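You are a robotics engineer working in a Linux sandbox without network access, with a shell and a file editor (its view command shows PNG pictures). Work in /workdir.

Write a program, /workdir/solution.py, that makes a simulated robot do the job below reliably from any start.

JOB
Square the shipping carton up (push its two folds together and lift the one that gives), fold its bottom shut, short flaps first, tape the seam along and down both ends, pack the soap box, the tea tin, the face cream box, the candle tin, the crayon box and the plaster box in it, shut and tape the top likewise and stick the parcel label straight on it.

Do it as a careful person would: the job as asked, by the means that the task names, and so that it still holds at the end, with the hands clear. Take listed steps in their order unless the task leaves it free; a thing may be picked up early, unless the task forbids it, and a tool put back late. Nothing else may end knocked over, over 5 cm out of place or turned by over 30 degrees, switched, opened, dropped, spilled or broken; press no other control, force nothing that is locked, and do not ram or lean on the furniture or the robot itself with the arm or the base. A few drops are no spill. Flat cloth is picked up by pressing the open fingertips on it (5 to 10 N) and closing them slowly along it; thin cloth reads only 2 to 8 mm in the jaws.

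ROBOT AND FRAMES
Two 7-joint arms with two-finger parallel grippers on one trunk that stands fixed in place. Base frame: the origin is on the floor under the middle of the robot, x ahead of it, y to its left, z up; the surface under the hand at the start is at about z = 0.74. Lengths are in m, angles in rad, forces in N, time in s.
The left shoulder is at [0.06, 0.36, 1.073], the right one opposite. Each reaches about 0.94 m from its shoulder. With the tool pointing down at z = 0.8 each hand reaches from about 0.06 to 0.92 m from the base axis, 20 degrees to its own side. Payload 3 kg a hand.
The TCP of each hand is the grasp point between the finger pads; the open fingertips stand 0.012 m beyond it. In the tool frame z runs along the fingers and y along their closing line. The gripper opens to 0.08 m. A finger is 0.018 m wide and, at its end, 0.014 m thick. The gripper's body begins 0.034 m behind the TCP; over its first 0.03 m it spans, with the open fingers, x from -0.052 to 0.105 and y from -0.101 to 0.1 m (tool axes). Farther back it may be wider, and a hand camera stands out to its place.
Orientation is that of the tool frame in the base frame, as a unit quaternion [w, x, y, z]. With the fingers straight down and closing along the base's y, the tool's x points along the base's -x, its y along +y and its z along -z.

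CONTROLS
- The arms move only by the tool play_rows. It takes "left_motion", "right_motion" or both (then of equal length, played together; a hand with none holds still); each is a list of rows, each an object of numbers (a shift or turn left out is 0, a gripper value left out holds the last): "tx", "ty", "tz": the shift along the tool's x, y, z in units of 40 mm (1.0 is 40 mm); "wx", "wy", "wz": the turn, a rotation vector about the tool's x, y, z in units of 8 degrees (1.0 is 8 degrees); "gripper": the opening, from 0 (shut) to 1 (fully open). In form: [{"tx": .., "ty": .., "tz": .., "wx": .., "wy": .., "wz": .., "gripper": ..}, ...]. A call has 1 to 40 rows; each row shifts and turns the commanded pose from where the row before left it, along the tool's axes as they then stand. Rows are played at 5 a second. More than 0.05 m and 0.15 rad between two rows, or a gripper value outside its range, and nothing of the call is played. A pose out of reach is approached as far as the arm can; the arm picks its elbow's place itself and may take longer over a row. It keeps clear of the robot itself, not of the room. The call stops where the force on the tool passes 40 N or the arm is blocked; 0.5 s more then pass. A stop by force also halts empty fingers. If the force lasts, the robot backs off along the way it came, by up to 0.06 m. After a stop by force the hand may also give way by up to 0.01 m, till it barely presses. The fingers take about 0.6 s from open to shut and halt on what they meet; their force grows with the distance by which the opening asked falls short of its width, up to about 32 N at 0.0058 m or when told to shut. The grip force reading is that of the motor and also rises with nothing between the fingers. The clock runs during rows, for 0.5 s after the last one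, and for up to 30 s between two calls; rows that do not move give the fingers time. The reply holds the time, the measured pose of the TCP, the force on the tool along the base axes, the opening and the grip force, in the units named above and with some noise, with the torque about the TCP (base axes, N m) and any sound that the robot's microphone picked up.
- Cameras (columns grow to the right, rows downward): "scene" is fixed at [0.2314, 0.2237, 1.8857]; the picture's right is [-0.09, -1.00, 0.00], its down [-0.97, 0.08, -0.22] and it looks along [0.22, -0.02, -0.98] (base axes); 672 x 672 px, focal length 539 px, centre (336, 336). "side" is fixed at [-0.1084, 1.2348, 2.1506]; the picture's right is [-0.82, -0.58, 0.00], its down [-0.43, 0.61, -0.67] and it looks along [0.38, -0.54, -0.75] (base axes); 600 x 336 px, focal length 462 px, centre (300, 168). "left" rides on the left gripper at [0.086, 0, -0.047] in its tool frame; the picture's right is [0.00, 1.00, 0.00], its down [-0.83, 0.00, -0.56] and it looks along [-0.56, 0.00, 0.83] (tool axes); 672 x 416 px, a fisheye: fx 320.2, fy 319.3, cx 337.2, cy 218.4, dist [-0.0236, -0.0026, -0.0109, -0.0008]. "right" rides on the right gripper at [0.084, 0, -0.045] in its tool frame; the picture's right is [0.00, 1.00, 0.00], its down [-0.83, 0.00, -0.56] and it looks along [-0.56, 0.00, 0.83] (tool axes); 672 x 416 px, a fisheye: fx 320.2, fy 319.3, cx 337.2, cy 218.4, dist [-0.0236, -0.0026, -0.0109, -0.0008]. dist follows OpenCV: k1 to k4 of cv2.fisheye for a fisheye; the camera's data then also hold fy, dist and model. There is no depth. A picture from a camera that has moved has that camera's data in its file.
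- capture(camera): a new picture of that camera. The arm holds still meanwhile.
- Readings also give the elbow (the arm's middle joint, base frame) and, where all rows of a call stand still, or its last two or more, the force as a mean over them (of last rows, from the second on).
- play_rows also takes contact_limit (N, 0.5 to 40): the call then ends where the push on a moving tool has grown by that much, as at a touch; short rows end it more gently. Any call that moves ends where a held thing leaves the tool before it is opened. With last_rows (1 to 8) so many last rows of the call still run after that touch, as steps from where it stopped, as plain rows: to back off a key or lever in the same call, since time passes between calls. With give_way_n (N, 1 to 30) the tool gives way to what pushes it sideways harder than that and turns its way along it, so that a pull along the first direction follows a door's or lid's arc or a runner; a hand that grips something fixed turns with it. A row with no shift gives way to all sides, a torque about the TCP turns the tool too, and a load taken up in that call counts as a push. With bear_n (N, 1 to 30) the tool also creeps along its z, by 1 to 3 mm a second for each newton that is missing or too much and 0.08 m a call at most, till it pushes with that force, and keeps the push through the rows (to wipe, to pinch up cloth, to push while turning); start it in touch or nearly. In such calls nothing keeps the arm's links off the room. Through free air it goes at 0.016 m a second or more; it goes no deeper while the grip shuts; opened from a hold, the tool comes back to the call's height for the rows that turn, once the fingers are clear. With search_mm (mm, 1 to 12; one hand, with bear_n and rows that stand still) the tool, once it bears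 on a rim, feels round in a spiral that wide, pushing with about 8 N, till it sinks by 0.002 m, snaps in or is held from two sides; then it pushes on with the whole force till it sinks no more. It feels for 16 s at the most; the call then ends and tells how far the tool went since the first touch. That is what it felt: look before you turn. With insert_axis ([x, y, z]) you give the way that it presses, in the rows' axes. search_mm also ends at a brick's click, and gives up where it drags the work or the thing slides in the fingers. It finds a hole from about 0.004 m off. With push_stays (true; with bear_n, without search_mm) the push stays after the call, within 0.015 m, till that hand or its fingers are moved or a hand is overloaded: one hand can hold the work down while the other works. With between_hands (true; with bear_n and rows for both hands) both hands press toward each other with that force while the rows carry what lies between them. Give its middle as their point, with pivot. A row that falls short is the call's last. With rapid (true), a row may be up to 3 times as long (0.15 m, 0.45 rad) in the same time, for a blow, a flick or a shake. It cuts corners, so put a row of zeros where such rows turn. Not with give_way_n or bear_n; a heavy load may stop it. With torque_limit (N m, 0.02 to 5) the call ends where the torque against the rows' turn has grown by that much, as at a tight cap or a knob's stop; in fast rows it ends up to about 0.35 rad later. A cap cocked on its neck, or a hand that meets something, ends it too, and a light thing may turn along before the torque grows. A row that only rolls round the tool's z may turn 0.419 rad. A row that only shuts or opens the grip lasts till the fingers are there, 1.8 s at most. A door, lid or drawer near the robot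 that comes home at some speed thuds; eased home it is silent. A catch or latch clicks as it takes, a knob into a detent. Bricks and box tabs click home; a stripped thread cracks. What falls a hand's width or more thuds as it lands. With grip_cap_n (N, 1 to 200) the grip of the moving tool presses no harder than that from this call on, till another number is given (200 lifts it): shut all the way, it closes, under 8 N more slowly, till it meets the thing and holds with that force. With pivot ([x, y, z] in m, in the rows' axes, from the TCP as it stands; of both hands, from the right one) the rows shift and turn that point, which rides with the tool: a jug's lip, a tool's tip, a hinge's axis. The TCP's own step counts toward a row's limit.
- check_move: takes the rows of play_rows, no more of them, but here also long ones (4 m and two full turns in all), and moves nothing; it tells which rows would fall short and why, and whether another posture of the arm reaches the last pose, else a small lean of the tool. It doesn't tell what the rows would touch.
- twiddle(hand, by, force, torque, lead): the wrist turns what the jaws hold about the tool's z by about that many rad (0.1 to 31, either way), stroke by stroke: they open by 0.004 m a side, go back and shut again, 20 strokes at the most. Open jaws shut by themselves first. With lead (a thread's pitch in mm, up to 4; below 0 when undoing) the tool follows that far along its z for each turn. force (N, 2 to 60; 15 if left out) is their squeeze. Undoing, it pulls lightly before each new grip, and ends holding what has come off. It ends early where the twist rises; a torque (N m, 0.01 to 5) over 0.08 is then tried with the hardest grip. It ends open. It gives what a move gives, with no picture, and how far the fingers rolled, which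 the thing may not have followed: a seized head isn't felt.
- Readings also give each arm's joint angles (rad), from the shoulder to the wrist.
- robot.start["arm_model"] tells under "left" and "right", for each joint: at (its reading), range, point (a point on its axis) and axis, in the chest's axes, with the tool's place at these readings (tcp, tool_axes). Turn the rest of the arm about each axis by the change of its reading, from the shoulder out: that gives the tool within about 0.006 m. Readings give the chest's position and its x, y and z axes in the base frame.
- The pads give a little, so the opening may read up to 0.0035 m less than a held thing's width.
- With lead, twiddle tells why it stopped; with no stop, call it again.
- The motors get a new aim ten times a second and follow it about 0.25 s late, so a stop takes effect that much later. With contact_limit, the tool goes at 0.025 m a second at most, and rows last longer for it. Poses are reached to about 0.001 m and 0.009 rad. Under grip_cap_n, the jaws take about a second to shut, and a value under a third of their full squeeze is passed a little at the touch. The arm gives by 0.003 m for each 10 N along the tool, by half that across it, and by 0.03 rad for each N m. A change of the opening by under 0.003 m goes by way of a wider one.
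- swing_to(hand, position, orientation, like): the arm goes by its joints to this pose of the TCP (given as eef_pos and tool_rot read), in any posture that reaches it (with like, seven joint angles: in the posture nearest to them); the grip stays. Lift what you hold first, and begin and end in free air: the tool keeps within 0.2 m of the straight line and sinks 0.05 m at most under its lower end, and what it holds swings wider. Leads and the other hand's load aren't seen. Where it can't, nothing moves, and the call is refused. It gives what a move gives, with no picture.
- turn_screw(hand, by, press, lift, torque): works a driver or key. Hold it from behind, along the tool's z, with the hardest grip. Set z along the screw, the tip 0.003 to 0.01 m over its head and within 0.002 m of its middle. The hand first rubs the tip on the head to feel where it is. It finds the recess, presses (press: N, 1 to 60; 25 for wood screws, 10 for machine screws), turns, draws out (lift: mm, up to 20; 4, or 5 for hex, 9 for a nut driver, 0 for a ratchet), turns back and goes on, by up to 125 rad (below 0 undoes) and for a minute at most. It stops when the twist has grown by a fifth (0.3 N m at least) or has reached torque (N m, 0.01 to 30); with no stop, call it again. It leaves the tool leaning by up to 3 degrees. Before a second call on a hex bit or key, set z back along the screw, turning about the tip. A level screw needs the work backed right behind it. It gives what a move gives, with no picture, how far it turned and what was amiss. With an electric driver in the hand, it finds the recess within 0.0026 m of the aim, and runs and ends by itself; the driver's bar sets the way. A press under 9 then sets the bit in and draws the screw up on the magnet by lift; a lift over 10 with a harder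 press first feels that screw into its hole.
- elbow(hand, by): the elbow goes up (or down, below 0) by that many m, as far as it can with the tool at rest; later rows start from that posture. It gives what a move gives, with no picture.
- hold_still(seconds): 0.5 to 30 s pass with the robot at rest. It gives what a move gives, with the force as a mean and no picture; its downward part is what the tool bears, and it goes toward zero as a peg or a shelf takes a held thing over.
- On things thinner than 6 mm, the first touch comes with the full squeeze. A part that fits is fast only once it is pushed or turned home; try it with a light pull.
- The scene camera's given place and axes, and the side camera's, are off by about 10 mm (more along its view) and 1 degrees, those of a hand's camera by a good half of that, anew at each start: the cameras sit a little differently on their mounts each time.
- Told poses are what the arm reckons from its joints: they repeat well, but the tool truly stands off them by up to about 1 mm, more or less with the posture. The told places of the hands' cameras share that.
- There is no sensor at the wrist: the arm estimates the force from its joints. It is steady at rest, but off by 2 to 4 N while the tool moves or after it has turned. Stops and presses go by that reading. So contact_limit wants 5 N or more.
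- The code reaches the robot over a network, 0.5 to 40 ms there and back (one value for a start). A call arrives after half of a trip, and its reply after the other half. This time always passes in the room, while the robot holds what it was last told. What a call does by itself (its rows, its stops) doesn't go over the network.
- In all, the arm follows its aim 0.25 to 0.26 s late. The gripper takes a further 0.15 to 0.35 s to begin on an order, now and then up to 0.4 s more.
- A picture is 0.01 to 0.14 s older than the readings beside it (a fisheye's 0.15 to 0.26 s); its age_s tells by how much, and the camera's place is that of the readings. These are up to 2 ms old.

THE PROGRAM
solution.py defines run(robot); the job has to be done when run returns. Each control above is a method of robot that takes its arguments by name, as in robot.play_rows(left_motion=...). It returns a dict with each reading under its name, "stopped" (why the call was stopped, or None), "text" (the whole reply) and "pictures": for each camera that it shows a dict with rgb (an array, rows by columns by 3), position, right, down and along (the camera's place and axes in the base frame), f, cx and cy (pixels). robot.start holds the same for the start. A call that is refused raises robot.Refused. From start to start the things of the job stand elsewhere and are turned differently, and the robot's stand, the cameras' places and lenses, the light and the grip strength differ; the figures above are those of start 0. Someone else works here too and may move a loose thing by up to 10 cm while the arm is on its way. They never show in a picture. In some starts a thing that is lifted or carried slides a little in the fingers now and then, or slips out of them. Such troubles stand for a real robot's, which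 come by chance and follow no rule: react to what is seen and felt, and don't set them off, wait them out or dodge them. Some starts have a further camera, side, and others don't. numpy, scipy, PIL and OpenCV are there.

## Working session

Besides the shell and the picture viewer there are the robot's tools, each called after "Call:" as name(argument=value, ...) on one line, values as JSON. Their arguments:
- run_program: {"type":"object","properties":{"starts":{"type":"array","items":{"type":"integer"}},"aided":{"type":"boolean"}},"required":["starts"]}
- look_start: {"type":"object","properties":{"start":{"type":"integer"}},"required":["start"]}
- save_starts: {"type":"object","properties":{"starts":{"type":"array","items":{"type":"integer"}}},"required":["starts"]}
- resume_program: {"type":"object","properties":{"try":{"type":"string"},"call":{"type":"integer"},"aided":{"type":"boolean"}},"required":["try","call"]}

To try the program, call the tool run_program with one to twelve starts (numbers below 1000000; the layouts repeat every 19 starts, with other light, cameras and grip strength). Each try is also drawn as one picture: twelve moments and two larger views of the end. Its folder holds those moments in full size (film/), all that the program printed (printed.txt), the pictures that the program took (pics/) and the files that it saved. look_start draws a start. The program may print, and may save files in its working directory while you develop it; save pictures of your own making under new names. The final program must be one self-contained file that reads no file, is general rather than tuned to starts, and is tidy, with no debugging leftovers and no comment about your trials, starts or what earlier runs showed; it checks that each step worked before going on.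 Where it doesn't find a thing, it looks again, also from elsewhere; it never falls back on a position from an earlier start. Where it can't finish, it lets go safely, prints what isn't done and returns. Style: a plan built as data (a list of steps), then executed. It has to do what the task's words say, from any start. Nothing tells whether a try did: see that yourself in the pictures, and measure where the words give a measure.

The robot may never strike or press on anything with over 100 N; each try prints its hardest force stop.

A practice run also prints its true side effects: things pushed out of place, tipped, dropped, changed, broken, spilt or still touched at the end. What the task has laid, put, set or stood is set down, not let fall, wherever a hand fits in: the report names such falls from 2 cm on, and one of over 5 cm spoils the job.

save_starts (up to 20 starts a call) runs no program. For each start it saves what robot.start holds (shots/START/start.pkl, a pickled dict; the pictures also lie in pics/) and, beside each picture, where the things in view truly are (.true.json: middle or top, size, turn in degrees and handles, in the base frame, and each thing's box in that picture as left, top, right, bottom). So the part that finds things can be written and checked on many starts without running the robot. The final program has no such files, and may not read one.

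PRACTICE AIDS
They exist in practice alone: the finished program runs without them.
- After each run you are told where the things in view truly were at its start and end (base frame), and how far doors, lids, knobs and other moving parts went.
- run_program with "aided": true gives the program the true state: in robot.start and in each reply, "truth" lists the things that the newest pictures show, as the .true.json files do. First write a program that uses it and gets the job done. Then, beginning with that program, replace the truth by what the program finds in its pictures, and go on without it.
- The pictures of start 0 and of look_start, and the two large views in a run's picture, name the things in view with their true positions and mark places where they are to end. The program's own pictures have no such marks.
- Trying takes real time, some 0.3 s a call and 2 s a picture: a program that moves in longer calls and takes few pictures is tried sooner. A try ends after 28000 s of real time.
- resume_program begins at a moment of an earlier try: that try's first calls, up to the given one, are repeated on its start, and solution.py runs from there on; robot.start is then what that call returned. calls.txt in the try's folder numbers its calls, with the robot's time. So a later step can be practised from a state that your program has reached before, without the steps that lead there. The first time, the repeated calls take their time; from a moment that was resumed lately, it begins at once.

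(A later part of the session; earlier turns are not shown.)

```bash
cd /workdir; cat src/e_room.py src/f_eyes.py src/g_poses.py
```

```text
def furniture(table):
    """The table, the robot's stand, the rack at the table's right end and the shelf over its far side."""
    return {"table": [Box(table, (0, 0.6, -0.1), (0.8, -TABLE_WIDTH, 0))],
            "stand": [Box(pose(), (-0.2, -0.05, 0.7), (-0.11, 0.05, 2)), Box(pose(), (-0.3, -0.5, 0), (0.17, 0.5, TABLE))],
            "rack": [Box(table, (-1, -TABLE_WIDTH, -0.7), (0.8, -2, 1.3))],
            "shelf": [Box(table, (0.58, 1, 0.56), (1, -2, 0.9))]}


def tray_boxes(tray):
    return [Box(shift(z=TABLE - tray[2, 3]) @ tray, (-0.162, -0.097, 0), (0.162, 0.097, 0.016))]


def item_boxes(places):
    return [(Drum if item.round else Box)(place, vec(*item.size) * (-0.5, -0.5, 0), vec(*item.size) * (0.5, 0.5, 1))
            for item, place in places.items()]


def leaflet_boxes(leaflet):
    return [Box(leaflet @ turn(Y, 20), (0, -0.215, 0), (0.18, 0.215, 0.283))]


def gun_boxes(gun):
    return [Box(gun, (-0.06, -0.012, -0.029), (0.08, 0.012, 0.018)),
            Drum(gun, (0.076, -0.028, -0.029), (0.184, 0.08, 0.029)),
            Box(gun, (0.17, -0.046, -0.029), (0.248, 0, 0.029))]


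def feeder_boxes(label):
    return [Box(label, (-0.034, -0.06, TABLE - FEEDER_TOP), (0.085, 0.06, 0)),
            Box(label, (-LABEL_LENGTH / 2, -LABEL_WIDTH / 2, -0.003), (0, LABEL_WIDTH / 2, 0.001))]


class Eyes:
    """Takes pictures with the hands' cameras."""

    def __init__(self, rig):
        self.rig, self.mounts, self.wood = rig, None, None

    def take(self, hands=HANDS):
        self.rig.wait()
        balls = np.concatenate([self.rig.body(hand)[0] for hand in HANDS])
        return [View(self.rig.robot.capture(camera=hand)["pictures"][hand], hand, balls) for hand in hands]

    def corrected(self, views):
        return [view.correct(self.mounts[view.hand], self.wood) for view in views]

    def calibrate(self, views):
        self.mounts, self.wood = camera_mounts(views), wood_colour(views)
        return self.corrected(views)

    def snap(self, *hands):
        return self.corrected(self.take(hands or HANDS))


# ---------------------------------------------------------------------------- the hands' poses
# Each is given in the frame of the thing worked on; side is -1 or 1 along the axis in question.


def fingertip(point, facing, x=0.0, y=0.0):
    """The pose that has the spot (x, y) of the plane through the fingertips' ends at point."""
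    return pose(point) @ facing @ shift(-x, -y, -TIP)


def drag_pose(hand, flat):
    """In the base frame: a hand with its fingertips on the flat carton.

    It leans to its own side and, to spare the elbow, away from a shoulder that is near.
    """
    own = own_side(hand)
    point = apply(flat, (-0.035, 0, 0.011) if hand == "left" else (0.175, 0, FLAT_TOP))
    outward = np.interp(point[0], (0.40, 0.52), (20, 0)) * (hand == "left")
    facing = turn(Y, outward) @ turn(X, -15 * own) @ axes(-Z, own * Y)
    return fingertip(point, facing, x=FINGER_WIDTH / 2, y=own * FINGER)


def stop_pose(press):
    """The left hand, with the edges of its fingertips against the lower layer of the left fold."""
    return fingertip((press - LENGTH / 2, 0, 0.0028), turn(Y, -10) @ DOWN, x=-FINGER_WIDTH / 2)


def drift(angle):
    """How far the left hand's body has shifted the carton, once the left wall has risen against it."""
    return np.interp(angle, (55, 90), (0, 0.021))


def raise_pose(angle, under=None, press=None):
    """The right hand, when the short walls stand at angle.

    The outer finger pushes and lifts the right fold, with its tip this far under the crease;
    the inner fingertip bears on the top once that is over 0.0104.
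    """
    if under is None:
        under = np.interp(angle, (20, 80, 92), (0.007, 0.0104, 0.0135))
    if press is None:
        press = np.interp(angle, (2, 8, 20, 40, 88, 100), (0.004, 0.011, 0.009, 0.005, 0.005, 0.002))
    beyond = max(CARD * sin(angle) - 0.001, 0) * (under > CARD) - under * min(cos(angle), 0) / sin(angle)
    point = (LENGTH / 2 + drift(angle) + WIDTH * cos(angle) + beyond - press, 0, CARD + WIDTH * sin(angle) - under)
    return fingertip(point, turn(Y, 10) @ axes(-Z, -Y), y=-OPEN / 2)


def squeeze_pose(side, half, swing):
    """Open fingertips on a wall; both hands swing about the x axis to tumble the carton."""
    facing = turn(X, swing) @ turn(Y, 40 * side) @ axes(-Z, side * X)
    return fingertip(side * half * X, facing, x=-FINGER_WIDTH / 2)


def flap_point(flaps, side, angle, radius, outside=0.0):
    """A point on the middle line of a flap that is folded inward by angle."""
    out = side * flaps.out
    return (out * (flaps.hinge - radius * sin(angle) + outside * cos(angle))
            + Z * (flaps.height + radius * cos(angle) + outside * sin(angle)))


def nudge_point(flaps, side, angle, radius):
    """Where the tip of an upright finger is that holds a flap at angle from outside."""
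    if angle >= 0:
        return flap_point(flaps, side, angle, radius, CARD / 2)
    return flap_point(flaps, side, angle, flaps.length, CARD / 2) - (flaps.length - radius) * Z


def bend_pose(hand, flaps, side, angle, inward):
    """An open hand whose inner finger folds a flap inward, or draws it outward.

    At a short flap it leans to its own side, and turns its camera clear of the long flap there.
    """
    own = own_side(hand)
    facing = turn(X, -18 * own) @ turn(Z, -8 * own * side) @ axes(-Z, own * Y) if flaps is SHORT else DOWN
    if inward:
        point = nudge_point(flaps, side, angle, np.interp(angle, (0, 60, 90, 135), (0.058, 0.04, 0.032, 0.036)))
        finger = OPEN / 2 + np.interp(angle, (85, 100), (FINGER, 0))
    else:
        point, finger = flap_point(flaps, side, angle, 0.055, -CARD / 2), OPEN / 2
    return fingertip(point + 0.045 * X * (flaps is LONG), facing, y=-side * math.copysign(finger, facing[:3, 1] @ flaps.out))


def pin_pose():
    """The left hand, leaning away, with a finger on the end of each short flap."""
    return fingertip((0, -0.01, -0.002), turn(X, -35) @ axes(-Z, -Y), x=-FINGER_WIDTH / 2)


def push_pose(angle):
    """The shut right hand, leaning, on the edge and at last on the face of the right long flap."""
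    lower = -0.005 if angle <= 45 else 0.0145
    return fingertip(flap_point(LONG, -1, angle, 0.079 - lower, CARD / 2) + 0.078 * X,
                     turn(X, 45 - 0.6 * min(angle, 0)) @ axes(-Z, X), y=lower) @ turn(Z, 30)


def hold_pose(angle):
    """The open left hand folds the left long flap with one finger, and ends with one on each flap."""
    finger = np.interp(angle, (75, 90), (0.03, 0.03 + FINGER / 2))
    radius = np.interp(angle, (0, 60), (0.062, 0.05))
    along, lean = (np.interp(angle, (30, 80), ends) for ends in ((-0.04, -0.052), (18, 0)))
    return fingertip(nudge_point(LONG, 1, angle, radius) + along * X, turn(Y, lean) @ DOWN, -FINGER_WIDTH / 2, finger)


def brace_pose():
    """The left hand, leaning away, on the far flap beside the tape's track."""
    return fingertip((0, 0.072, CARD / 2), turn(X, -40) @ axes(-Z, Y), x=FINGER_WIDTH / 2)


GUN_GRIP, GUN_SAG = shift(0.04, 0, -0.015) @ DOWN, 3
GUN_BALLS = np.array(beads((-0.045, 0, 0), (0.06, 0, 0), 0.02) + beads((0.18, -0.01, 0), ROLLER, 0.026)
                     + [(*point, 0.028) for point in disc(ROLL * (1, 1, 0), 0.03)[::6]])


def gun_pose(x, z, lean, wring=0):
    """The right hand when the gun's roller is at (x, 0, z) and it leans toward -x, the way it runs.

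    Wringing the hand further than the gun can follow presses the roller on a wall.
    """
    gun = shift(x, 0, z) @ turn(Y, -lean) @ axes(-Y, -Z) @ pose(-ROLLER)
    return gun @ GUN_GRIP @ turn(Z, -wring) @ turn(Y, -GUN_SAG)


def gun_track(*stations):
    return np.array([gun_pose(*station) for station in stations])


TAPE_APPROACH = gun_track((0.150, 0.04, -22), (0.146, -0.03, -29), (0.142, -0.042, -34))
TAPE_CLIMB = gun_track((0.134, -0.042, -35, -4), (0.134, -0.012, -32, -8), (0.134, 0, -22, -9),
                       (0.131, 0.009, -8, -9), (0.120, 0.011, 0, -7), (0.10, 0.010, -2, -4))
TAPE_FAR_HALF = gun_track((0.08, 0.009, -8, -2), (0.05, 0.009, -17, -1), (0.02, 0.009, -25))
TAPE_NEAR_HALF = gun_track(*((0.02 - 0.147 * k, 0.010, 72 * k - 25) for k in sweep(0.08, 1, 0.08)))
TAPE_CORNER = gun_track(*((-0.134 - beyond, 0.002, 49) for beyond in sweep(0, 0.02, 0.005)))
TAPE_DESCENT = gun_track((-0.135, -0.003, 55, 4), (-0.135, -0.056, 55, 13))
TAPE_CUT = gun_track((-0.135, -0.056, 45, 13), (-0.138, -0.053, 37, 13), (-0.140, -0.050, 32, 13))
TAPE_CUT_HARDER = gun_track((-0.137, -0.050, 27, 15), (-0.133, -0.054, 22, 15), (-0.128, -0.060, 22, 15))
TAPE_LEAVE = gun_track((-0.16, -0.05, 32, 9), (-0.165, 0.04, 22, 6))
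TAPE_TRACK = np.concatenate([TAPE_APPROACH, TAPE_CLIMB, TAPE_FAR_HALF, TAPE_NEAR_HALF,
                             TAPE_CORNER[:2], TAPE_DESCENT, TAPE_CUT, TAPE_LEAVE])


LABEL_PINCH = shift(-0.042, 0, 0.003) @ turn(Y, 50) @ shift(-0.013) @ axes(X, Y)
LABEL_PLACE = shift(0, -0.043, CARD / 2)


def look_pose(target, bearing, slope, distance):
    """The hand whose camera faces along bearing and slope, and has the target above its fingers."""
    facing = turn(Z, bearing) @ turn(Y, slope - 64) @ DOWN
    eye = target - distance * vec(cos(bearing) * cos(slope), sin(bearing) * cos(slope), -sin(slope))
    return pose(eye) @ facing @ shift(-0.085, 0, 0.046)


def item_pose(item, x, z, lean=0):
    """The left hand over an item's line in the carton: x and lean toward its end, z above the floor.

    The hand fills the carton's length, so it keeps near the middle, and is pitched so that its
    camera clears the left wall.
    """
    across, pitch = (0.030, 26) if item.side > 0 else (-0.029, -3)
    return (shift(x * item.row, across, FLOOR - UPRIGHT_RIM + z) @ turn(Y, -lean * item.row)
            @ turn(X, pitch) @ axes(-Z, Y))
```

```bash
cd /workdir; sed -n 1,380p src/h_job.py
```

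```text
# ---------------------------------------------------------------------------- the job

# Where the left and right hand look over the table from: x, y, z, yaw, pitch, roll.
ROUND = (((0.42, 0.45, 1.12, 0, 0, 0), (0.42, -0.12, 1.12, 0, 0, 0)),
         ((0.50, 0.50, 1.08, 0, 40, 0), (0.52, 0.05, 1.08, 0, 32, 0)),
         ((0.50, 0.62, 1.08, -20, 15, -30), (0.50, -0.10, 1.10, -45, 10, -25)),
         ((0.50, 0.32, 1.10, 45, 10, 25), (0.52, -0.28, 1.06, 0, 40, 0)),
         ((0.52, 0.20, 1.10, -30, 25, 0), (0.45, -0.20, 1.10, 30, 15, 15)))
SQUEEZE = 0.0085


def hands_at(*poses):
    return np.concatenate([placed(tool, hand_balls()) for tool in poses])


def border_balls(corners):
    return np.pad(outline(corners, 0.025)[:, 0], ((0, 0), (0, 1)))


class Job:
    """The steps of the job, and what is known of the things."""

    def __init__(self, robot):
        self.rig = Rig(robot)
        self.eyes = Eyes(self.rig)
        self.table = self.tray = self.leaflet = self.gun = self.label = self.flat = self.carton = None
        self.gun_home = self.handle = self.pinch = None
        self.items, self.taken = {}, set()
        self.otherwise = []  # other ways in which the carton may stand
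        self.put_down = {}  # for each hand that holds something, how to put that down
        self.strips, self.flaws = Counter(), []

    # ------------------------------------------------------------------------ looking

    def survey(self):
        """Looks over the table, and again from elsewhere while something is missing."""
        views = []
        for aside in ((0, 0, 0), (0.03, 0.07, -0.03), (-0.04, -0.04, 0.05)):
            for stations in ROUND:
                self.rig.reach(*(pose(vec(x, y, z) + aside) @ turn(X, roll) @ turn(Z, yaw) @ turn(Y, pitch) @ DOWN
                                 for x, y, z, yaw, pitch, roll in stations))
                views += self.eyes.take()
            missing = self.take_stock(self.eyes.calibrate(views))
            if not missing:
                return
        raise Trouble("not found: " + ", ".join(missing))

    def take_stock(self, views):
        """Finds everything in these views; returns the names of what is not there."""
        top = TopView(views, TABLE + 0.005)
        self.table, self.leaflet = find_table(top), find_leaflet(top)
        area = table_area(self.table)
        self.flat, self.gun, self.label = (find(views, **area) for find in (find_flat, find_gun, find_label))
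        self.items = {item: find_item(item, views, **area) for item in ITEMS}
        things = {"leaflet": self.leaflet, "carton": self.flat, "tape gun": self.gun, "label": self.label,
                  **{item.name: place for item, place in self.items.items()}}
        missing = [name for name, place in things.items() if place is None]
        if not missing:
            self.tray = find_tray(views, self.items.values())
            self.rig.room = {**furniture(self.table), "tray": tray_boxes(self.tray), "gun": gun_boxes(self.gun),
                             "leaflet": leaflet_boxes(self.leaflet), "feeder": feeder_boxes(self.label),
                             "items": item_boxes(self.items)}
        return missing

    def locate(self, name, find, near, *hands):
        """Finds a thing from where these hands are or, failing that, from elsewhere."""
        found = find(self.eyes.snap(*hands))
        for bearing, slope in ((45, 60), (75, 50), (30, 40)):
            if found is None:
                for hand in hands:
                    self.rig.reach(**{hand: look_pose(near[:3, 3], -own_side(hand) * bearing, slope, 0.42)})
                found = find(self.eyes.snap(*hands))
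        if found is None:
            raise Trouble(f"the {name} is not to be seen")
        return found

    def expect(self, carton, *otherwise):
        self.carton, self.otherwise, self.rig.room["carton"] = carton, otherwise, carton.boxes()

    def watch(self, hand, distance=0.36):
        middle = apply(self.carton.frame, (0, 0, -0.03))
        bearing = np.interp(middle[0], (0.40, 0.52), (-88, -60)) if hand == "left" else 60
        return look_pose(middle, bearing, 45, distance)

    def locate_carton(self, *hands):
        guesses = [self.carton, *self.otherwise]
        self.expect(self.locate("carton", lambda views: find_carton(views, *guesses), self.carton.frame, *hands))
        return self.carton

    def see_carton(self):
        self.rig.reach(*map(self.watch, HANDS))
        return self.locate_carton(*HANDS)

    def see_flaps_again(self):
        """Looks at the carton, whose flaps may have sprung back."""
        sprung = self.carton._replace(upper=np.minimum(self.carton.upper, (70, 70, 50, 50)), taped=False)
        self.expect(self.carton, sprung, *self.otherwise[-4:])
        return self.see_carton()

    # ------------------------------------------------------------------------ after a trouble

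    def lift_clear(self, *hands):
        rig = self.rig
        rig.retreat(**{hand: lifted(rig.aim[hand], np.clip(TABLE + 0.33 - rig.aim[hand][2, 3], 0, 0.2))
                       for hand in hands}, speed=0.08)

    def let_go(self, *hands):
        """Puts down what these hands hold, opens them and lifts them clear."""
        rig = self.rig
        for hand in hands:
            if hand in self.put_down:
                self.put_down[hand]()
                self.release(hand, rig.opening(hand) + 0.014)
            elif rig.opening(hand) < 0.06:
                rig.jaws(hand, rig.opening(hand) + 0.01)
        self.lift_clear(*hands)

    def release(self, hand, opening):
        self.rig.jaws(hand, opening)
        self.rig.load[hand] = NO_BALLS
        del self.put_down[hand]

    def recover(self, keeps):
        """Frees the hands, but for one that keeps its hold, and looks how the carton stands."""
        self.let_go(*(hand for hand in HANDS if hand != keeps))
        if self.carton and not keeps:
            self.see_flaps_again()

    # ------------------------------------------------------------------------ choosing places

    def free_spot(self, balls, near, yaws, inset, extra=lambda spot: 0):
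        """A frame on the table, close to the given one, at which the balls are clear of everything."""
        edge, others = self.table[0, 3], self.rig.boxes(but=("table", "carton", "shelf", "stand"))
        places = np.array(list(itertools.product(max(edge + inset, 0.45) + np.arange(0, 0.13, 0.01),
                                                 near[1, 3] + np.arange(-0.2, 0.201, 0.01), [TABLE], [0])))
        spots = []
        for yaw in yaws:
            gaps = clearance(placed(turn(Z, yaw), balls) + places[:, None], others)
            costs = (norm(places[:, :2] - near[:2, 3], axis=1) + abs(wrap(yaw - yaw_of(near))) / 400
                     + 15 * np.maximum(0.008 - gaps, 0) + 2 * np.maximum(0.025 - gaps, 0))
            spots += [(costs[k], level(*places[k, :3], yaw)) for k in np.argsort(costs)[:5]]
        return min(spots, key=lambda spot: spot[0] + extra(spot[1]))[1]

    def work_spot(self):
        """Where the right arm can run the tape gun over the carton from end to end."""
        left, right = (self.rig.arms[hand].shoulder[:2] for hand in HANDS)
        others = self.rig.boxes(but=("table", "carton", "stand"))
        walls = border_balls(oblong(-0.125, -0.09, 0.125, 0.09, 0.015))
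        far_end = lifted(TAPE_TRACK[:12], UPRIGHT_RIM - TABLE)
        hand = np.concatenate([hands_at(*far_end), [(*apply(tool, (0, 0, -0.21)), 0.1) for tool in far_end]])

        def cost(spot):
            return (abs(norm(spot[:2, 3] - right) - 0.625) + abs(spot[1, 3] - 0.05) / 3
                    + max(abs(norm(spot[:2, 3] - left) - 0.51) - 0.09, 0)
                    + 2 * max(self.table[0, 3] + 0.115 - spot[0, 3], 0)
                    + 10 * max(0.01 - clearance(placed(spot, hand), self.rig.room["leaflet"]), 0)
                    + 10 * max(0.045 - clearance(placed(spot, walls), others), 0))

        return min((level(*right, TABLE, bearing) @ shift(distance) @ turn(Z, yaw) for bearing in range(28, 62)
                    for distance, yaw in ((0.595, -44), (0.61, -44), (0.625, -45), (0.64, -46))), key=cost)

    # ------------------------------------------------------------------------ setting the carton up

    def see_flat(self):
        middle = self.flat @ shift(WIDTH / 2)
        self.flat = self.locate("flat carton", lambda views: find_flat(views, **around(middle, 0.36)), middle, *HANDS)
        return self.flat

    def lay_out(self):
        """Slides the flat carton to where both hands have room at its folds."""
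        rig = self.rig
        if self.carton and self.carton.skew < 75:
            return
        self.carton, rig.room["carton"] = None, []
        border = border_balls(oblong(-0.122, -0.138, 0.292, 0.138, 0.01))
        needed = np.concatenate([border, hands_at(stop_pose(-0.01), raise_pose(2, 0, -0.01))])
        middle = shift(WIDTH / 2)

        def scraping(spot):
            way = [placed(between(self.flat @ middle, spot, share) @ inv(middle), border) for share in sweep(0, 1, 0.1)]
            gaps = clearance(np.array(way), rig.boxes(but=("table", "carton", "stand")))
            overhang = self.table[0, 3] - apply(spot, (-0.205, -0.07, 0))[0]
            return 15 * max(min(gaps[0], 0.012) - gaps.min(), overhang, 0) + (yaw_of(spot) + 90) ** 2 / 4000

        spot = self.free_spot(placed(inv(middle), needed), self.flat @ middle, range(-110, -64, 5), 0.12, scraping)

        def hands(*stations):
            return {hand: [lifted(drag_pose(hand, between(self.flat @ middle, spot, share) @ inv(middle)), z)
                           for share, z in stations] for hand in HANDS}

        rig.reach(**hands((0, 0.2)), jaws=dict.fromkeys(HANDS, 0.004))
        self.see_flat()
        slide = [(share, -0.004) for share in sweep(0, 1, 1 / (1 + apart(self.flat, spot)[1] // 10))]
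        rig.reach(**hands((0, 0.012), *slide))
        rig.go(**hands(slide[0]), speed=0.025)
        rig.go(**hands(*slide), speed=0.05)
        rig.rise(*HANDS)
        self.flat = spot @ inv(middle)
        rig.reach(self.flat @ shift(0.03, 0, 0.22) @ stop_pose(0),
                  self.flat @ shift(-0.02, -0.05, 0.22) @ raise_pose(2, 0), jaws={"left": 0.03, "right": OPEN})
        if apart(self.see_flat() @ middle, spot)[0] > 0.02:
            raise Trouble("the flat carton has not followed the hands")

    def square(self):
        """Pushes the folds together, lifts the right one, and bends the creases past square."""
        rig, flat, angle = self.rig, self.flat, 12

        def arc(start, end):
            return [flat @ raise_pose(a) for a in sweep(start, end, 5)]

        if self.carton is None:
            left, right = flat @ stop_pose(-0.01), flat @ raise_pose(2, 0.0005, -0.01)
        elif abs(self.carton.skew) > 12:
            angle = 90 - self.carton.skew
            flat = self.carton.frame @ inv(Carton.lying(shift(drift(angle)), angle).frame)
            flat[2, 3] = TABLE
            left, right = flat @ stop_pose(-0.01), flat @ raise_pose(angle, press=-0.012)
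        else:
            return
        rig.room["carton"] = []
        rig.reach([lifted(left, 0.17 if self.carton else 0.03), left], [lifted(right, 0.03), right, *arc(angle, 135)],
                  jaws={"left": 0.03, "right": OPEN})
        rig.go(lifted(left, 0.012), lifted(right, 0.006), speed=0.08)
        rig.go([left, flat @ stop_pose(0.008)], [right, right if self.carton else flat @ raise_pose(2, 0.0005)],
               speed=0.02)
        if self.carton is None:
            rig.go(right=[flat @ raise_pose(a, 0.0005) for a in (5, 8, 12, 16, 20, 25, 30, 35, 40)], speed=0.04)
            rig.wait(1)
            rig.go(right=[flat @ raise_pose(*at) for at in ((30, 0.001, -0.002), (20, 0.003, -0.008),
                                                            (12, 0.007, -0.012))], speed=0.08)
        self.expect(Carton.lying(flat @ shift(0.045), 88), *(Carton.lying(flat, a) for a in (68, 48, 28, 4)))
        rig.go(right=arc(angle, 90), speed=0.08)
        rig.retreat(left=[flat @ shift(-x, 0, z) @ stop_pose(0) for x, z in ((0.02, 0.02), (0.05, 0.1))])
        rig.reach(left=flat @ shift(-0.07, 0.07, 0.21) @ stop_pose(0))
        rig.go(right=arc(95, 135), speed=0.08)
        rig.wait(4)
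        rig.go(right=arc(130, 85) + [flat @ shift(0.02, 0, 0.05) @ raise_pose(85, 0)], speed=0.12)
        if abs(self.see_carton().skew) > 12:
            raise Trouble("the carton is not square")

    def tumble(self, start, end, half, first, last, rename=lambda carton: carton):
        """Both hands squeeze the carton, lift it, and roll it by swinging from the first angle to the last.

        start and end are level frames midway between the hands, with x toward the right hand.
        """
        rig, before = self.rig, self.carton
        after = rename(before._replace(frame=end @ turn(X, last - first) @ inv(start) @ before.frame))
        high = [lifted(frame, TABLE + 0.21 - frame[2, 3]) for frame in (start, end)]
        carry = [(between(*high, share), -SQUEEZE, first + (last - first) * share) for share in sweep(0, 1, 1 / 12)]

        def hands(*stations):
            return {hand: [frame @ squeeze_pose(side, half + gap, angle) for frame, gap, angle in stations]
                    for hand, side in zip(HANDS, (-1, 1))}

        def squeeze():
            return (rig.force("right") - rig.force("left")) @ start[:3, 0] / 2

        def set_down(frame, angle, *by_way_of):
            rig.go(**hands(*by_way_of, (lifted(frame, 0.02), -SQUEEZE, angle)), speed=0.2)
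            rig.go(**hands((frame, -SQUEEZE, angle), (frame, 0.006, angle)), speed=0.04)
            rig.go(**hands((lifted(frame, 0.01), 0.025, angle), (lifted(frame, 0.07), 0.06, angle)))

        def carry_on():
            done = np.argmin([apart(rig.aim["left"], tool)[1] for tool in hands(*carry)["left"]])
            set_down(*((end, last, *carry[done:]) if done else (start, first)))

        rig.reach(**hands((lifted(start, 0.04), 0.04, first), (start, 0, first), *carry, (end, 0.02, last)),
                  jaws=dict.fromkeys(HANDS, 0.03))
        rig.go(**hands((start, 0.012, first)), speed=0.15)
        idle = squeeze()
        rig.go(**hands((start, -SQUEEZE, first)), speed=0.03)
        if squeeze() - idle < 6:
            raise Trouble("the carton is not between the hands")
        self.expect(after, before)
        self.put_down["left"] = carry_on
        set_down(end, last, *carry)
        del self.put_down["left"]
        if apart(self.see_carton().frame, after.frame)[1] > 45:
            raise Trouble("the carton has not turned over")

    def tumbling_spot(self, half, *grips):
        """Room to turn the carton, and for the hands at these heights and angles."""
        hands = [shift(z=z) @ squeeze_pose(side, half + 0.02, angle) for z, angle in grips for side in (-1, 1)]
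        return self.free_spot(np.concatenate([hands_at(*hands), beads((0, 0, 0.01), (0, 0, 0.27), 0.15)]),
                              level(*self.work_spot()[:3, 3], -90), range(-105, -69, 5), 0.11)

    def upturn(self):
        """Stands the carton on its top flaps."""
        frame, half, height = self.carton.frame, LENGTH / 2 + CARD, LONG.length + HEIGHT / 2 + 0.001
        if frame[2, 2] < 0.5:
            # Named the other way round, it will be turned clockwise, so that its dragging flaps keep it square.
            self.tumble(level(*apply(frame, (0, 0, -HEIGHT / 2)), yaw_of(frame)),
                        lifted(self.tumbling_spot(half, (height, -60)), height), half, 30, -60,
                        lambda carton: carton._replace(frame=carton.frame @ turn(Z, 180)))

    def bring(self):
        """Draws the carton to the work spot by its right flap."""
        rig, spot = self.rig, self.work_spot()
        for _ in range(4):
            frame = self.carton.frame
            goal = lifted(spot, frame[2, 3] - TABLE)
            distance, angle = apart(frame, goal)
            if distance < 0.012 and angle < 3:
                return
            point = flap_point(LONG, -1, self.carton.upper[2], 0.07)
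            path = rig.easiest("right", [[between(frame, goal, share) @ pose(point) @ axes(-Z, way * X)
                                          for share in sweep(0, 1, 8 / max(angle, 8))] for way in (-1, 1)])
            rig.reach(right=[lifted(path[0], 0.04), *path], jaws={"right": 0.04})
            rig.go(right=path[0], speed=0.12)
            rig.jaws("right", 0)
            rig.go(right=[lifted(tool, 0.004) for tool in path], speed=0.1)
            rig.jaws("right", 0.04)
            rig.rise("right")
            self.expect(self.carton._replace(frame=goal))
            self.see_carton()
        raise Trouble("the carton does not follow to the work spot")

    def turn_upright(self):
        """Two quarter turns, end over end."""
        half, on_end, upright = WIDTH / 2 + CARD, LENGTH / 2 + CARD + 0.001, 0.075
        spot = self.tumbling_spot(half, (on_end + 0.015, -62), (upright, 28))
        if self.carton.taped and self.carton.frame[2, 2] > 0.5:
            self.tumble(self.carton.frame @ shift(z=-0.04) @ turn(Z, -90), lifted(spot, on_end), half, -60, 30)
        if self.carton.taped:
            frame = self.carton.frame
            self.tumble(level(*apply(frame, (0.015, 0, -upright)), yaw_of(frame @ turn(Z, -90))),
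                        lifted(spot, upright + CARD), half, -62, 28,
                        lambda carton: Carton(carton.frame @ shift(z=-HEIGHT) @ turn(Y, 180), 0, lower=(90,) * 4))

    # ------------------------------------------------------------------------ flaps

    def bend(self, flaps, angle, sway=0.0):
        """Creases a pair of flaps to this angle, from which they spring about half way back.

        Swaying to and fro on the table lets a carton that is out of square give way to them.
        """
        rig, carton, inward, paths = self.rig, self.carton, angle >= 0, {}
        far_hand = "right" if flaps is SHORT and apply(carton.frame, 0.2 * X)[1] < 0.03 else "left"
        upper = list(carton.upper)
        for hand in HANDS:
            side = 1 if hand == far_hand else -1
            k = flaps.first + (side > 0)
            arc = [carton.frame @ bend_pose(hand, flaps, side, a, inward)
                   for a in np.linspace(upper[k], angle, 31 if sway else abs(angle) // 12 + 4)]
            beside = pose(carton.frame[:3, :3] @ flaps.out * side * (0.016 if inward else -0.012)) @ arc[0]
            back = [arc[round(share * (len(arc) - 1))] for share in (0.85, 0.7, 0.5)]
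            arc = [pose(carton.frame[:3, 1] * sway * sin(60 * n) * (n > 6)) @ tool for n, tool in enumerate(arc)]
            paths[hand] = [lifted(beside, 0.045), beside, *arc], [*back, lifted(back[-1], 0.08)]
            upper[k] = (upper[k] + angle) / 2
        rig.reach(**{hand: there for hand, (there, _) in paths.items()}, jaws=dict.fromkeys(HANDS, OPEN))
        rig.go(**{hand: there[1:] for hand, (there, _) in paths.items()}, speed=0.12)
        rig.wait(1)
        rig.go(**{hand: back for hand, (_, back) in paths.items()}, speed=0.15)
        self.expect(carton._replace(upper=upper))
        return self.see_carton().upper[flaps.first:flaps.first + 2]

    def spread(self, flaps):
        if max(self.bend(flaps, -92)) > -30:
            raise Trouble("a flap is still in the way")

    def gather(self, flaps, angle):
        if min(self.bend(flaps, angle)) < angle - 40:
            raise Trouble("a flap still stands out")

    def fold_short(self, angle):
        if min(self.bend(SHORT, angle, 0.011 if abs(self.carton.skew) > 1.5 else 0)) < 45:
            raise Trouble("a short flap is still open")

    def fold_long(self):
        """Pins the short flaps and folds the long ones over them; the left hand stays on these."""
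        rig, frame = self.rig, self.carton.frame
        right, left = self.carton.upper[2:]
        push = [frame @ push_pose(angle) for angle in sweep(right, max(right, 45), 8)]
        ready = push[0] @ shift(z=-0.018)
        flatten = [frame @ push_pose(angle) for angle in (52, 60, 70, 80, 94) if angle > right]
        work = [ready @ shift(z=-0.03), *push, flatten[0]]
        if max(right, left) < 35:
            over, near, pin, *away = (frame @ shift(0, y, z) @ pin_pose()
```

```bash
cd /workdir; sed -n 380,750p src/h_job.py
```

```text
            over, near, pin, *away = (frame @ shift(0, y, z) @ pin_pose()
                                      for y, z in ((-0.01, 0.11), (-0.01, 0.03), (0, 0), (0.01, 0.03), (0.03, 0.12)))
            rig.reach([over, pin], work, jaws={"left": OPEN, "right": 0})
            rig.go([near, pin], ready, speed=0.1)
            rig.go(right=push, speed=0.08)
            rig.retreat(left=away)
        else:
            rig.reach(right=work, jaws={"right": 0})
            rig.go(right=push, speed=0.04)
        rig.go(right=flatten, speed=0.08)
        self.expect(self.carton._replace(upper=(90, 90, 90, left)))
        hold = [frame @ hold_pose(angle) for angle in sweep(min(left, 70), 90, 10)]
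        beside = hold[0] @ shift(0, 0.015)
        rig.reach(left=[lifted(beside, 0.05), *hold], jaws={"left": 0.06})
        rig.go(left=[beside, *hold[:-1]], speed=0.1)
        rig.bear("left", hold[-1], 12)
        rig.go(right=frame @ shift(0.01, -0.05, 0.07) @ push_pose(92))
        self.expect(self.carton._replace(upper=(90,) * 4))

    def see_seam(self):
        frame = self.carton.frame
        self.rig.reach(right=look_pose(apply(frame, (0.03, 0, -0.02)), yaw_of(frame) + 85, 42, 0.36))
        if min(self.locate_carton("right").upper) < 90:
            raise Trouble("a long flap is still open")

    # ------------------------------------------------------------------------ taping

    def slide_gun(self, goal):
        """Slides the gun on the table with the fingertips, so that the hand's body stays high."""
        rig = self.rig
        start, end = (lifted(gun @ GUN_GRIP, 0.035) for gun in (self.gun, goal))
        rig.reach(right=[lifted(start, 0.035), start, end], jaws={"right": 0.045})
        rig.go(right=start, speed=0.08)
        rig.jaws("right", 0)
        rig.go(right=end, speed=0.05)
        rig.jaws("right", 0.045)
        self.gun, rig.room["gun"] = goal, gun_boxes(goal)

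    def take_gun(self):
        rig = self.rig
        rig.reach(right=self.gun @ shift(0.03, 0, 0.17) @ GUN_GRIP, jaws={"right": 0.045})
        self.gun = self.locate("tape gun", lambda views: find_gun(views, **table_area(self.table)), self.gun, "right")
        if self.gun_home is None:
            self.gun_home = self.gun
        rig.room["gun"] = gun_boxes(self.gun)
        others = rig.boxes(but=("table", "gun"))

        def cramped(gun):
            gap = clearance(placed(gun @ GUN_GRIP, hand_balls(0.045)), others)
            return 10 * max(0.008 - gap, 0) + apart(gun, self.gun)[0]

        free = min((self.gun @ shift(-back) for back in sweep(0, 0.04, 0.01)), key=cramped)
        if apart(free, self.gun)[0] > 0.005:
            self.slide_gun(free)
        grip = self.gun @ GUN_GRIP
        rig.reach(right=[lifted(grip, 0.05), grip])
        rig.go(right=grip, contact_limit=10)
        if apart(rig.tool("right"), grip)[0] > 0.005:
            raise Trouble("the hand does not get round the tape gun")
        if rig.jaws("right", 0) > 0.026:
            rig.rise("right", by=0.002, jaws={"right": 0.04})
            rig.jaws("right", 0)
        if not 0.017 < rig.opening("right") < 0.026:
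            raise Trouble("the tape gun is not in the hand")
        self.handle = handle_share(*self.eyes.snap("right"))
        rig.room["gun"], rig.load["right"] = [], placed(inv(GUN_GRIP), GUN_BALLS)
        self.put_down["right"] = self.lower_gun
        rig.rise("right", by=0.09)

    def lower_gun(self):
        """Lays the gun where it was taken from, by feel, since it may have slid in the fingers."""
        rig, grip = self.rig, self.gun @ GUN_GRIP
        if rig.opening("right") > 0.01:
            rig.reach(right=[lifted(grip, 0.075), grip])
            rig.go(right=lifted(grip, 0.001), contact_limit=16)
        rig.room["gun"] = gun_boxes(self.gun)

    def start_tape(self):
        """Presses the tape's end on the far wall and rolls up over the edge."""
        rig, frame = self.rig, self.carton.frame
        rig.reach(right=frame @ TAPE_TRACK)
        if handle_share(*self.eyes.snap("right")) < 0.88 * self.handle:
            raise Trouble("the tape gun has slid in the hand")
        rig.go(right=frame @ TAPE_APPROACH, speed=0.1)
        rig.heard.clear()
        rig.go(right=frame @ TAPE_CLIMB, speed=0.04, spin=25)
        if "rip" not in rig.heard:
            rig.rise("right", by=0.04)
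            raise Trouble("the tape has not stuck to the carton")

    def run_tape(self):
        """Runs the gun along the seam and down the near end, and cuts the tape there.

        The tape ties the gun to the carton, so a stop on the way does not end the run.
        """
        rig, frame = self.rig, self.carton.frame
        brace = frame @ brace_pose()

        def roll(track, **options):
            with suppress(Trouble):
                rig.go(right=frame @ track, **options)

        roll(TAPE_FAR_HALF, speed=0.07)
        with suppress(Trouble):
            rig.rise("left", by=0.03, speed=0.1)
            rig.reach(left=[lifted(brace, 0.03), brace], jaws={"left": OPEN})
            rig.bear("left", brace, 15)
        roll(TAPE_NEAR_HALF, speed=0.15)
        for beyond in TAPE_CORNER:
            roll(beyond, speed=0.04)
            if rig.torque("right") @ frame[:3, 1] > -0.5:
                break
        rig.heard.clear()
        roll(TAPE_DESCENT, speed=0.04, spin=18)
        for cut in (TAPE_CUT, *TAPE_CUT_HARDER):
            roll(cut, speed=0.06, spin=18)
            if "snap" in rig.heard:
                break
        roll(TAPE_LEAVE, speed=0.15)
        with suppress(Trouble):
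            rig.go(left=frame @ shift(0, 0.06, 0.08) @ brace_pose())
        self.expect(self.carton._replace(taped=True))

    def return_gun(self):
        rig = self.rig
        if "right" in self.put_down:
            self.lower_gun()
            self.release("right", 0.045)
        rig.rise("right", by=0.07)
        if apart(self.gun, self.gun_home)[0] > 0.015:
            self.slide_gun(self.gun_home)
            rig.rise("right", by=0.04)
        self.gun_home = None

    def check_tape(self, part):
        """Looks at the seam and both its ends.  A gap is given a second strip."""
        rig, frame = self.rig, self.see_flaps_again().frame
        if not self.carton.taped:
            raise Trouble("the flaps have come open")
        near, far = apply(frame, [(x, 0, -0.01) for x in (-0.1, 0.12)])
        beyond = [[look_pose(far, yaw_of(frame) + bearing, slope, distance)]
                  for bearing in (-150, -135, -120) for slope in (50, 58) for distance in (0.2, 0.24)]
        costs = [10 * max(0.02 - clearance(hands_at(*way), rig.boxes()), 0) + k / 500 for k, way in enumerate(beyond)]
        rig.reach(rig.easiest("left", beyond, costs), look_pose(near, yaw_of(frame) + 45, 45, 0.26))
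        gaps = untaped(self.eyes.snap(), self.carton)
        self.strips[part] += 1
        if gaps and self.strips[part] < 2:
            raise Trouble("no tape is seen on the " + " and ".join(gaps))
        self.flaws += [f"tape the {part}'s {gap}" for gap in gaps]

    # ------------------------------------------------------------------------ packing

    def grips(self, item, place):
        """The ways to take an item that lies at place, so that it will stand level in the carton."""
        height, off = (item.size[2] - 0.008, -0.008) if item.side > 0 else (max(item.size[2] - 0.009, 0.015), 0.008)
        facing = pose(rotation=item_pose(item, 0, 0)[:3, :3])
        turns = range(0, 360, 15) if item.round else range(0, 360, 90) if item.side > 0 else (90, 270)
        away = np.cross(unit((place[:3, 3] - self.rig.arms["left"].shoulder) * (1, 1, 0)), Z)
        for lean in (0, 6, 12):
            for angle in turns:
                grip = place @ turn(Z, angle) @ shift(0, off, height) @ facing
                yield lean, pose(grip[:3, 3], turn(away, lean)[:3, :3] @ grip[:3, :3])

    def best_grip(self, item):
        """The grip on the item that suits the arm and keeps clear of its neighbours, with a pose above it."""
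        rig = self.rig
        rig.room["items"] = item_boxes({each: place for each, place in self.items.items() if each is not item})
        others, hand = rig.boxes(but=("tray", "table")), hand_balls(item.size[1] + 0.014)
        choices = list(self.grips(item, self.items[item]))
        costs = [lean / 150 + 20 * max(0.002 - clearance(placed(grip, hand), others), 0) for lean, grip in choices]
        return rig.easiest("left", [[lifted(grip, 0.09), grip] for _, grip in choices], costs)

    def pick(self, item):
        """Lifts the item; returns how high over its foot it is held."""
        rig, (length, width, height) = self.rig, item.size
        rig.reach(self.best_grip(item), self.watch("right", 0.46), jaws={"left": width + 0.014})
        place = self.items[item] = self.locate(
            item.name, lambda views: find_item(item, views, **table_area(self.table)), self.items[item], "left")
        over, grip = self.best_grip(item)

        def lower():
            rig.reach(left=[lifted(grip, 0.045), grip])
            rig.go(left=grip, contact_limit=8)

        lower()
        found, quality = fit_item(item, self.eyes.snap("left"), place, 0.02)
        if apart(rig.tool("left"), grip)[0] > 0.004 or apart(found, place)[0] > 0.007 or quality < 0.3:
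            raise Trouble(f"the {item.name} is not between the fingers")
        if abs(rig.jaws("left", 0) - width) > 0.006:
            raise Trouble(f"the {item.name} is not in the hand")
        spare = (length - width) / 2
        shape = np.array(beads((-spare, 0, height / 2), (spare, 0, height / 2), 0.03))
        rig.load["left"] = placed(inv(grip) @ place, shape)
        self.put_down["left"] = lambda: rig.opening("left") > 0.01 and lower()
        self.taken.add(item)
        rig.go(left=over)
        return grip[2, 3] - place[2, 3]

    def stow(self, item, held):
        """Stands the item in the carton, by feel, and pushes it on to its end."""
        rig, (_, width, height) = self.rig, item.size

        def poses(*stations):
            return [self.carton.frame @ item_pose(item, *station) for station in stations]

        rig.reach(left=poses((0, 0.19), (0.026, 0.04, 12), (-0.019, 0.04, -5)))
        self.locate_carton("right")
        if rig.opening("left") < 0.01:
            raise Trouble(f"the {item.name} has slipped out")
        rig.go(left=poses((0, 0.19), (0, held + 0.04), (0.026, held + 0.026, 12)), speed=0.15)
        rig.go(left=poses((0.026, held - 0.005, 12)), contact_limit=8)
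        self.release("left", width + 0.012)
        if item.row:
            rig.go(left=poses((0.02, height + 0.024, 10)), speed=0.1)
            rig.go(left=poses((-0.019, height + 0.024, -5)), speed=0.05, jaws={"left": 0})
            rig.go(left=poses((-0.019, height, -5), (0.008, height)), speed=0.06)
            rig.jaws("left", OPEN)
        rig.go(left=poses((0, height + 0.025), (0, 0.19)), jaws={"left": width + 0.012})

    def lies_inside(self, item):
        self.rig.reach(left=self.carton.frame @ item_pose(item, 0, 0.19))
        return share_inside(item, self.eyes.snap("left"), self.carton) > 0.25

    def pack(self, item):
        if item not in self.taken or not self.lies_inside(item):
            self.stow(item, self.pick(item))
            if not self.lies_inside(item):
                raise Trouble(f"the {item.name} is not seen in the carton")
        del self.items[item]

    # ------------------------------------------------------------------------ labelling

    def over_label_place(self, height):
        return lifted(self.carton.frame @ LABEL_PLACE, height)

    def take_label(self):
        """Peels the label off the feeder, and looks how it lies in the fingers."""
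        rig = self.rig
        rig.reach(self.watch("left"), look_pose(self.label[:3, 3], -45, 64, 0.22), jaws={"right": 0.036})
        self.label = self.locate("label", lambda views: find_label(views, **around(self.label, 0.2)),
                                 self.label, "right")
        rig.room["feeder"] = feeder_boxes(self.label)
        over, before, grip, peeled = (self.label @ shift(x, 0, z) @ LABEL_PINCH
                                      for x, z in ((-0.04, 0.06), (-0.04, 0), (0, 0), (-0.07, 0.07)))

        def put_back():
            rig.reach(right=[lifted(grip, 0.05), grip])
            rig.go(right=grip, speed=0.05)
            rig.jaws("right", 0.036)
            rig.go(right=before, speed=0.05)

        rig.reach(right=[over, before, grip])
        rig.go(right=before)
        rig.go(right=grip, speed=0.08)
        rig.jaws("right", 0)
        rig.load["right"], self.put_down["right"] = np.array(beads((0, 0, 0.03), (0, 0, 0.09), 0.04)), put_back
        rig.go(right=peeled, speed=0.06)
        rig.rise("right")
        shown = self.over_label_place(0.06)
        rig.reach(look_pose(shown[:3, 3], yaw_of(shown) - 100, 55, 0.27),
                  [self.over_label_place(z) @ LABEL_PINCH for z in (0.14, 0.016)])
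        rig.go(right=shown @ LABEL_PINCH, speed=0.12)
        held = self.locate("label", lambda views: find_label(views, shown[2, 3], **around(shown, 0.11)), shown, "left")
        self.pinch = inv(held) @ shown @ LABEL_PINCH

    def lay_label(self):
        """The left hand pins the label's far end on the carton before the right one lets go."""
        rig, goal = self.rig, self.over_label_place(0)
        if "right" in self.put_down:
            pin = goal @ fingertip((0.046, 0, 0), turn(Y, 25) @ axes(-Z, X), x=FINGER_WIDTH / 2)
            rig.reach(left=[lifted(pin, 0.09), pin], jaws={"left": 0.02})
            rig.go(lifted(pin, 0.04), lifted(goal @ self.pinch, 0.016), speed=0.08)
            rig.bear("left", pin, 6)
            self.release("right", 0.006)
        rig.retreat(right=[goal @ shift(*by) @ self.pinch for by in ((-0.03, 0, 0.03), (-0.06, -0.06, 0.08))],
                    speed=0.06)

    def press_label(self):
        """Smooths the label from its middle outward, by opening the fingers on it."""
        rig, goal = self.rig, self.over_label_place(0)
        rig.reach(right=self.watch("right", 0.42))
        for y in (0, -0.025, 0.025):
            spot = goal @ fingertip((0, y, 0), axes(-Z, Y))
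            rig.rise("left", by=0.02, jaws={"left": 0})
            rig.reach(left=[lifted(spot, 0.015), spot])
            rig.bear("left", spot, 8)
            rig.jaws("left", OPEN)
        rig.rise("left")

    def check_label(self):
        frame, place = self.see_carton().frame, self.over_label_place(0)
        label = inv(frame) @ self.locate(
            "label", lambda views: find_label(views, place[2, 3], **around(place, 0.16)), place, *HANDS)
        if abs(wrap(yaw_of(label), 180)) > 6 or abs(label[1, 3]) > (WIDTH - LABEL_WIDTH) / 2 + 2 * CARD:
            self.flaws.append("get the label straight on the top")


# ---------------------------------------------------------------------------- the plan

# After a trouble the work goes on from so many steps back; the hand named in keeps holds on meanwhile.
Step = namedtuple("Step", "title action arguments back keeps", defaults=[(), 0, None])
TRIES = 4


def shutting(part, depth):
    return [Step(f"fold the {part}'s short flaps", Job.fold_short, (depth,)),
            Step(f"fold the {part}'s long flaps", Job.fold_long),
            Step(f"see that the {part} is shut", Job.see_seam, back=1),
            Step("take the tape gun", Job.take_gun, back=1, keeps="left"),
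            Step(f"start the tape on the {part}'s far end", Job.start_tape, back=2, keeps="left"),
            Step(f"tape the {part}'s seam and near end", Job.run_tape),
            Step("put the tape gun back", Job.return_gun, keeps="right"),
            Step(f"check the {part}'s tape", Job.check_tape, (part,), back=6)]


PLAN = [
    Step("find the things", Job.survey),
    Step("make room round the flat carton", Job.lay_out),
    Step("square the carton up", Job.square, back=1),
    Step("turn its bottom up", Job.upturn),
    Step("bring it into the tape gun's reach", Job.bring),
    *shutting("bottom", 128),
    Step("turn the carton upright", Job.turn_upright),
    Step("bring it into the tape gun's reach", Job.bring),
    Step("spread the top's short flaps", Job.spread, (SHORT,)),
    Step("spread the top's long flaps", Job.spread, (LONG,)),
    *(Step(f"pack the {item.name}", Job.pack, (item,)) for item in ITEMS),
    Step("set the top's short flaps upright", Job.gather, (SHORT, 30)),
    Step("set the top's long flaps upright", Job.gather, (LONG, 0)),
    *shutting("top", 120),
    Step("take the label", Job.take_label),
    Step("lay the label on the carton", Job.lay_label, keeps="right"),
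    Step("press the label down", Job.press_label),
    Step("check the label", Job.check_label),
]


def execute(job, plan, at=0):
    """Works through the plan; returns the steps that are left undone."""
    troubles, failed = Counter(), None
    while at < len(plan):
        step = plan[at]
        try:
            if failed:
                job.recover(failed.keeps)
                failed = None
            step.action(job, *step.arguments)
            at += 1
        except (Trouble, job.rig.robot.Refused) as trouble:
            print(f"Trouble in the step '{step.title}': {trouble}")
            troubles[at] += 1
            if troubles[at] == TRIES:
                break
            if not failed:
                failed, at = step, at - step.back
    return plan[at:]


def run(robot):
    job = Job(robot)
    undone = [step.title for step in execute(job, PLAN)]
    if undone:
        for hand in HANDS:
            with suppress(Trouble, robot.Refused):
                job.let_go(hand)
    undone = job.flaws + undone
    print("Not done: " + "; ".join(undone) if undone else "The parcel is packed, taped and labelled.")
```

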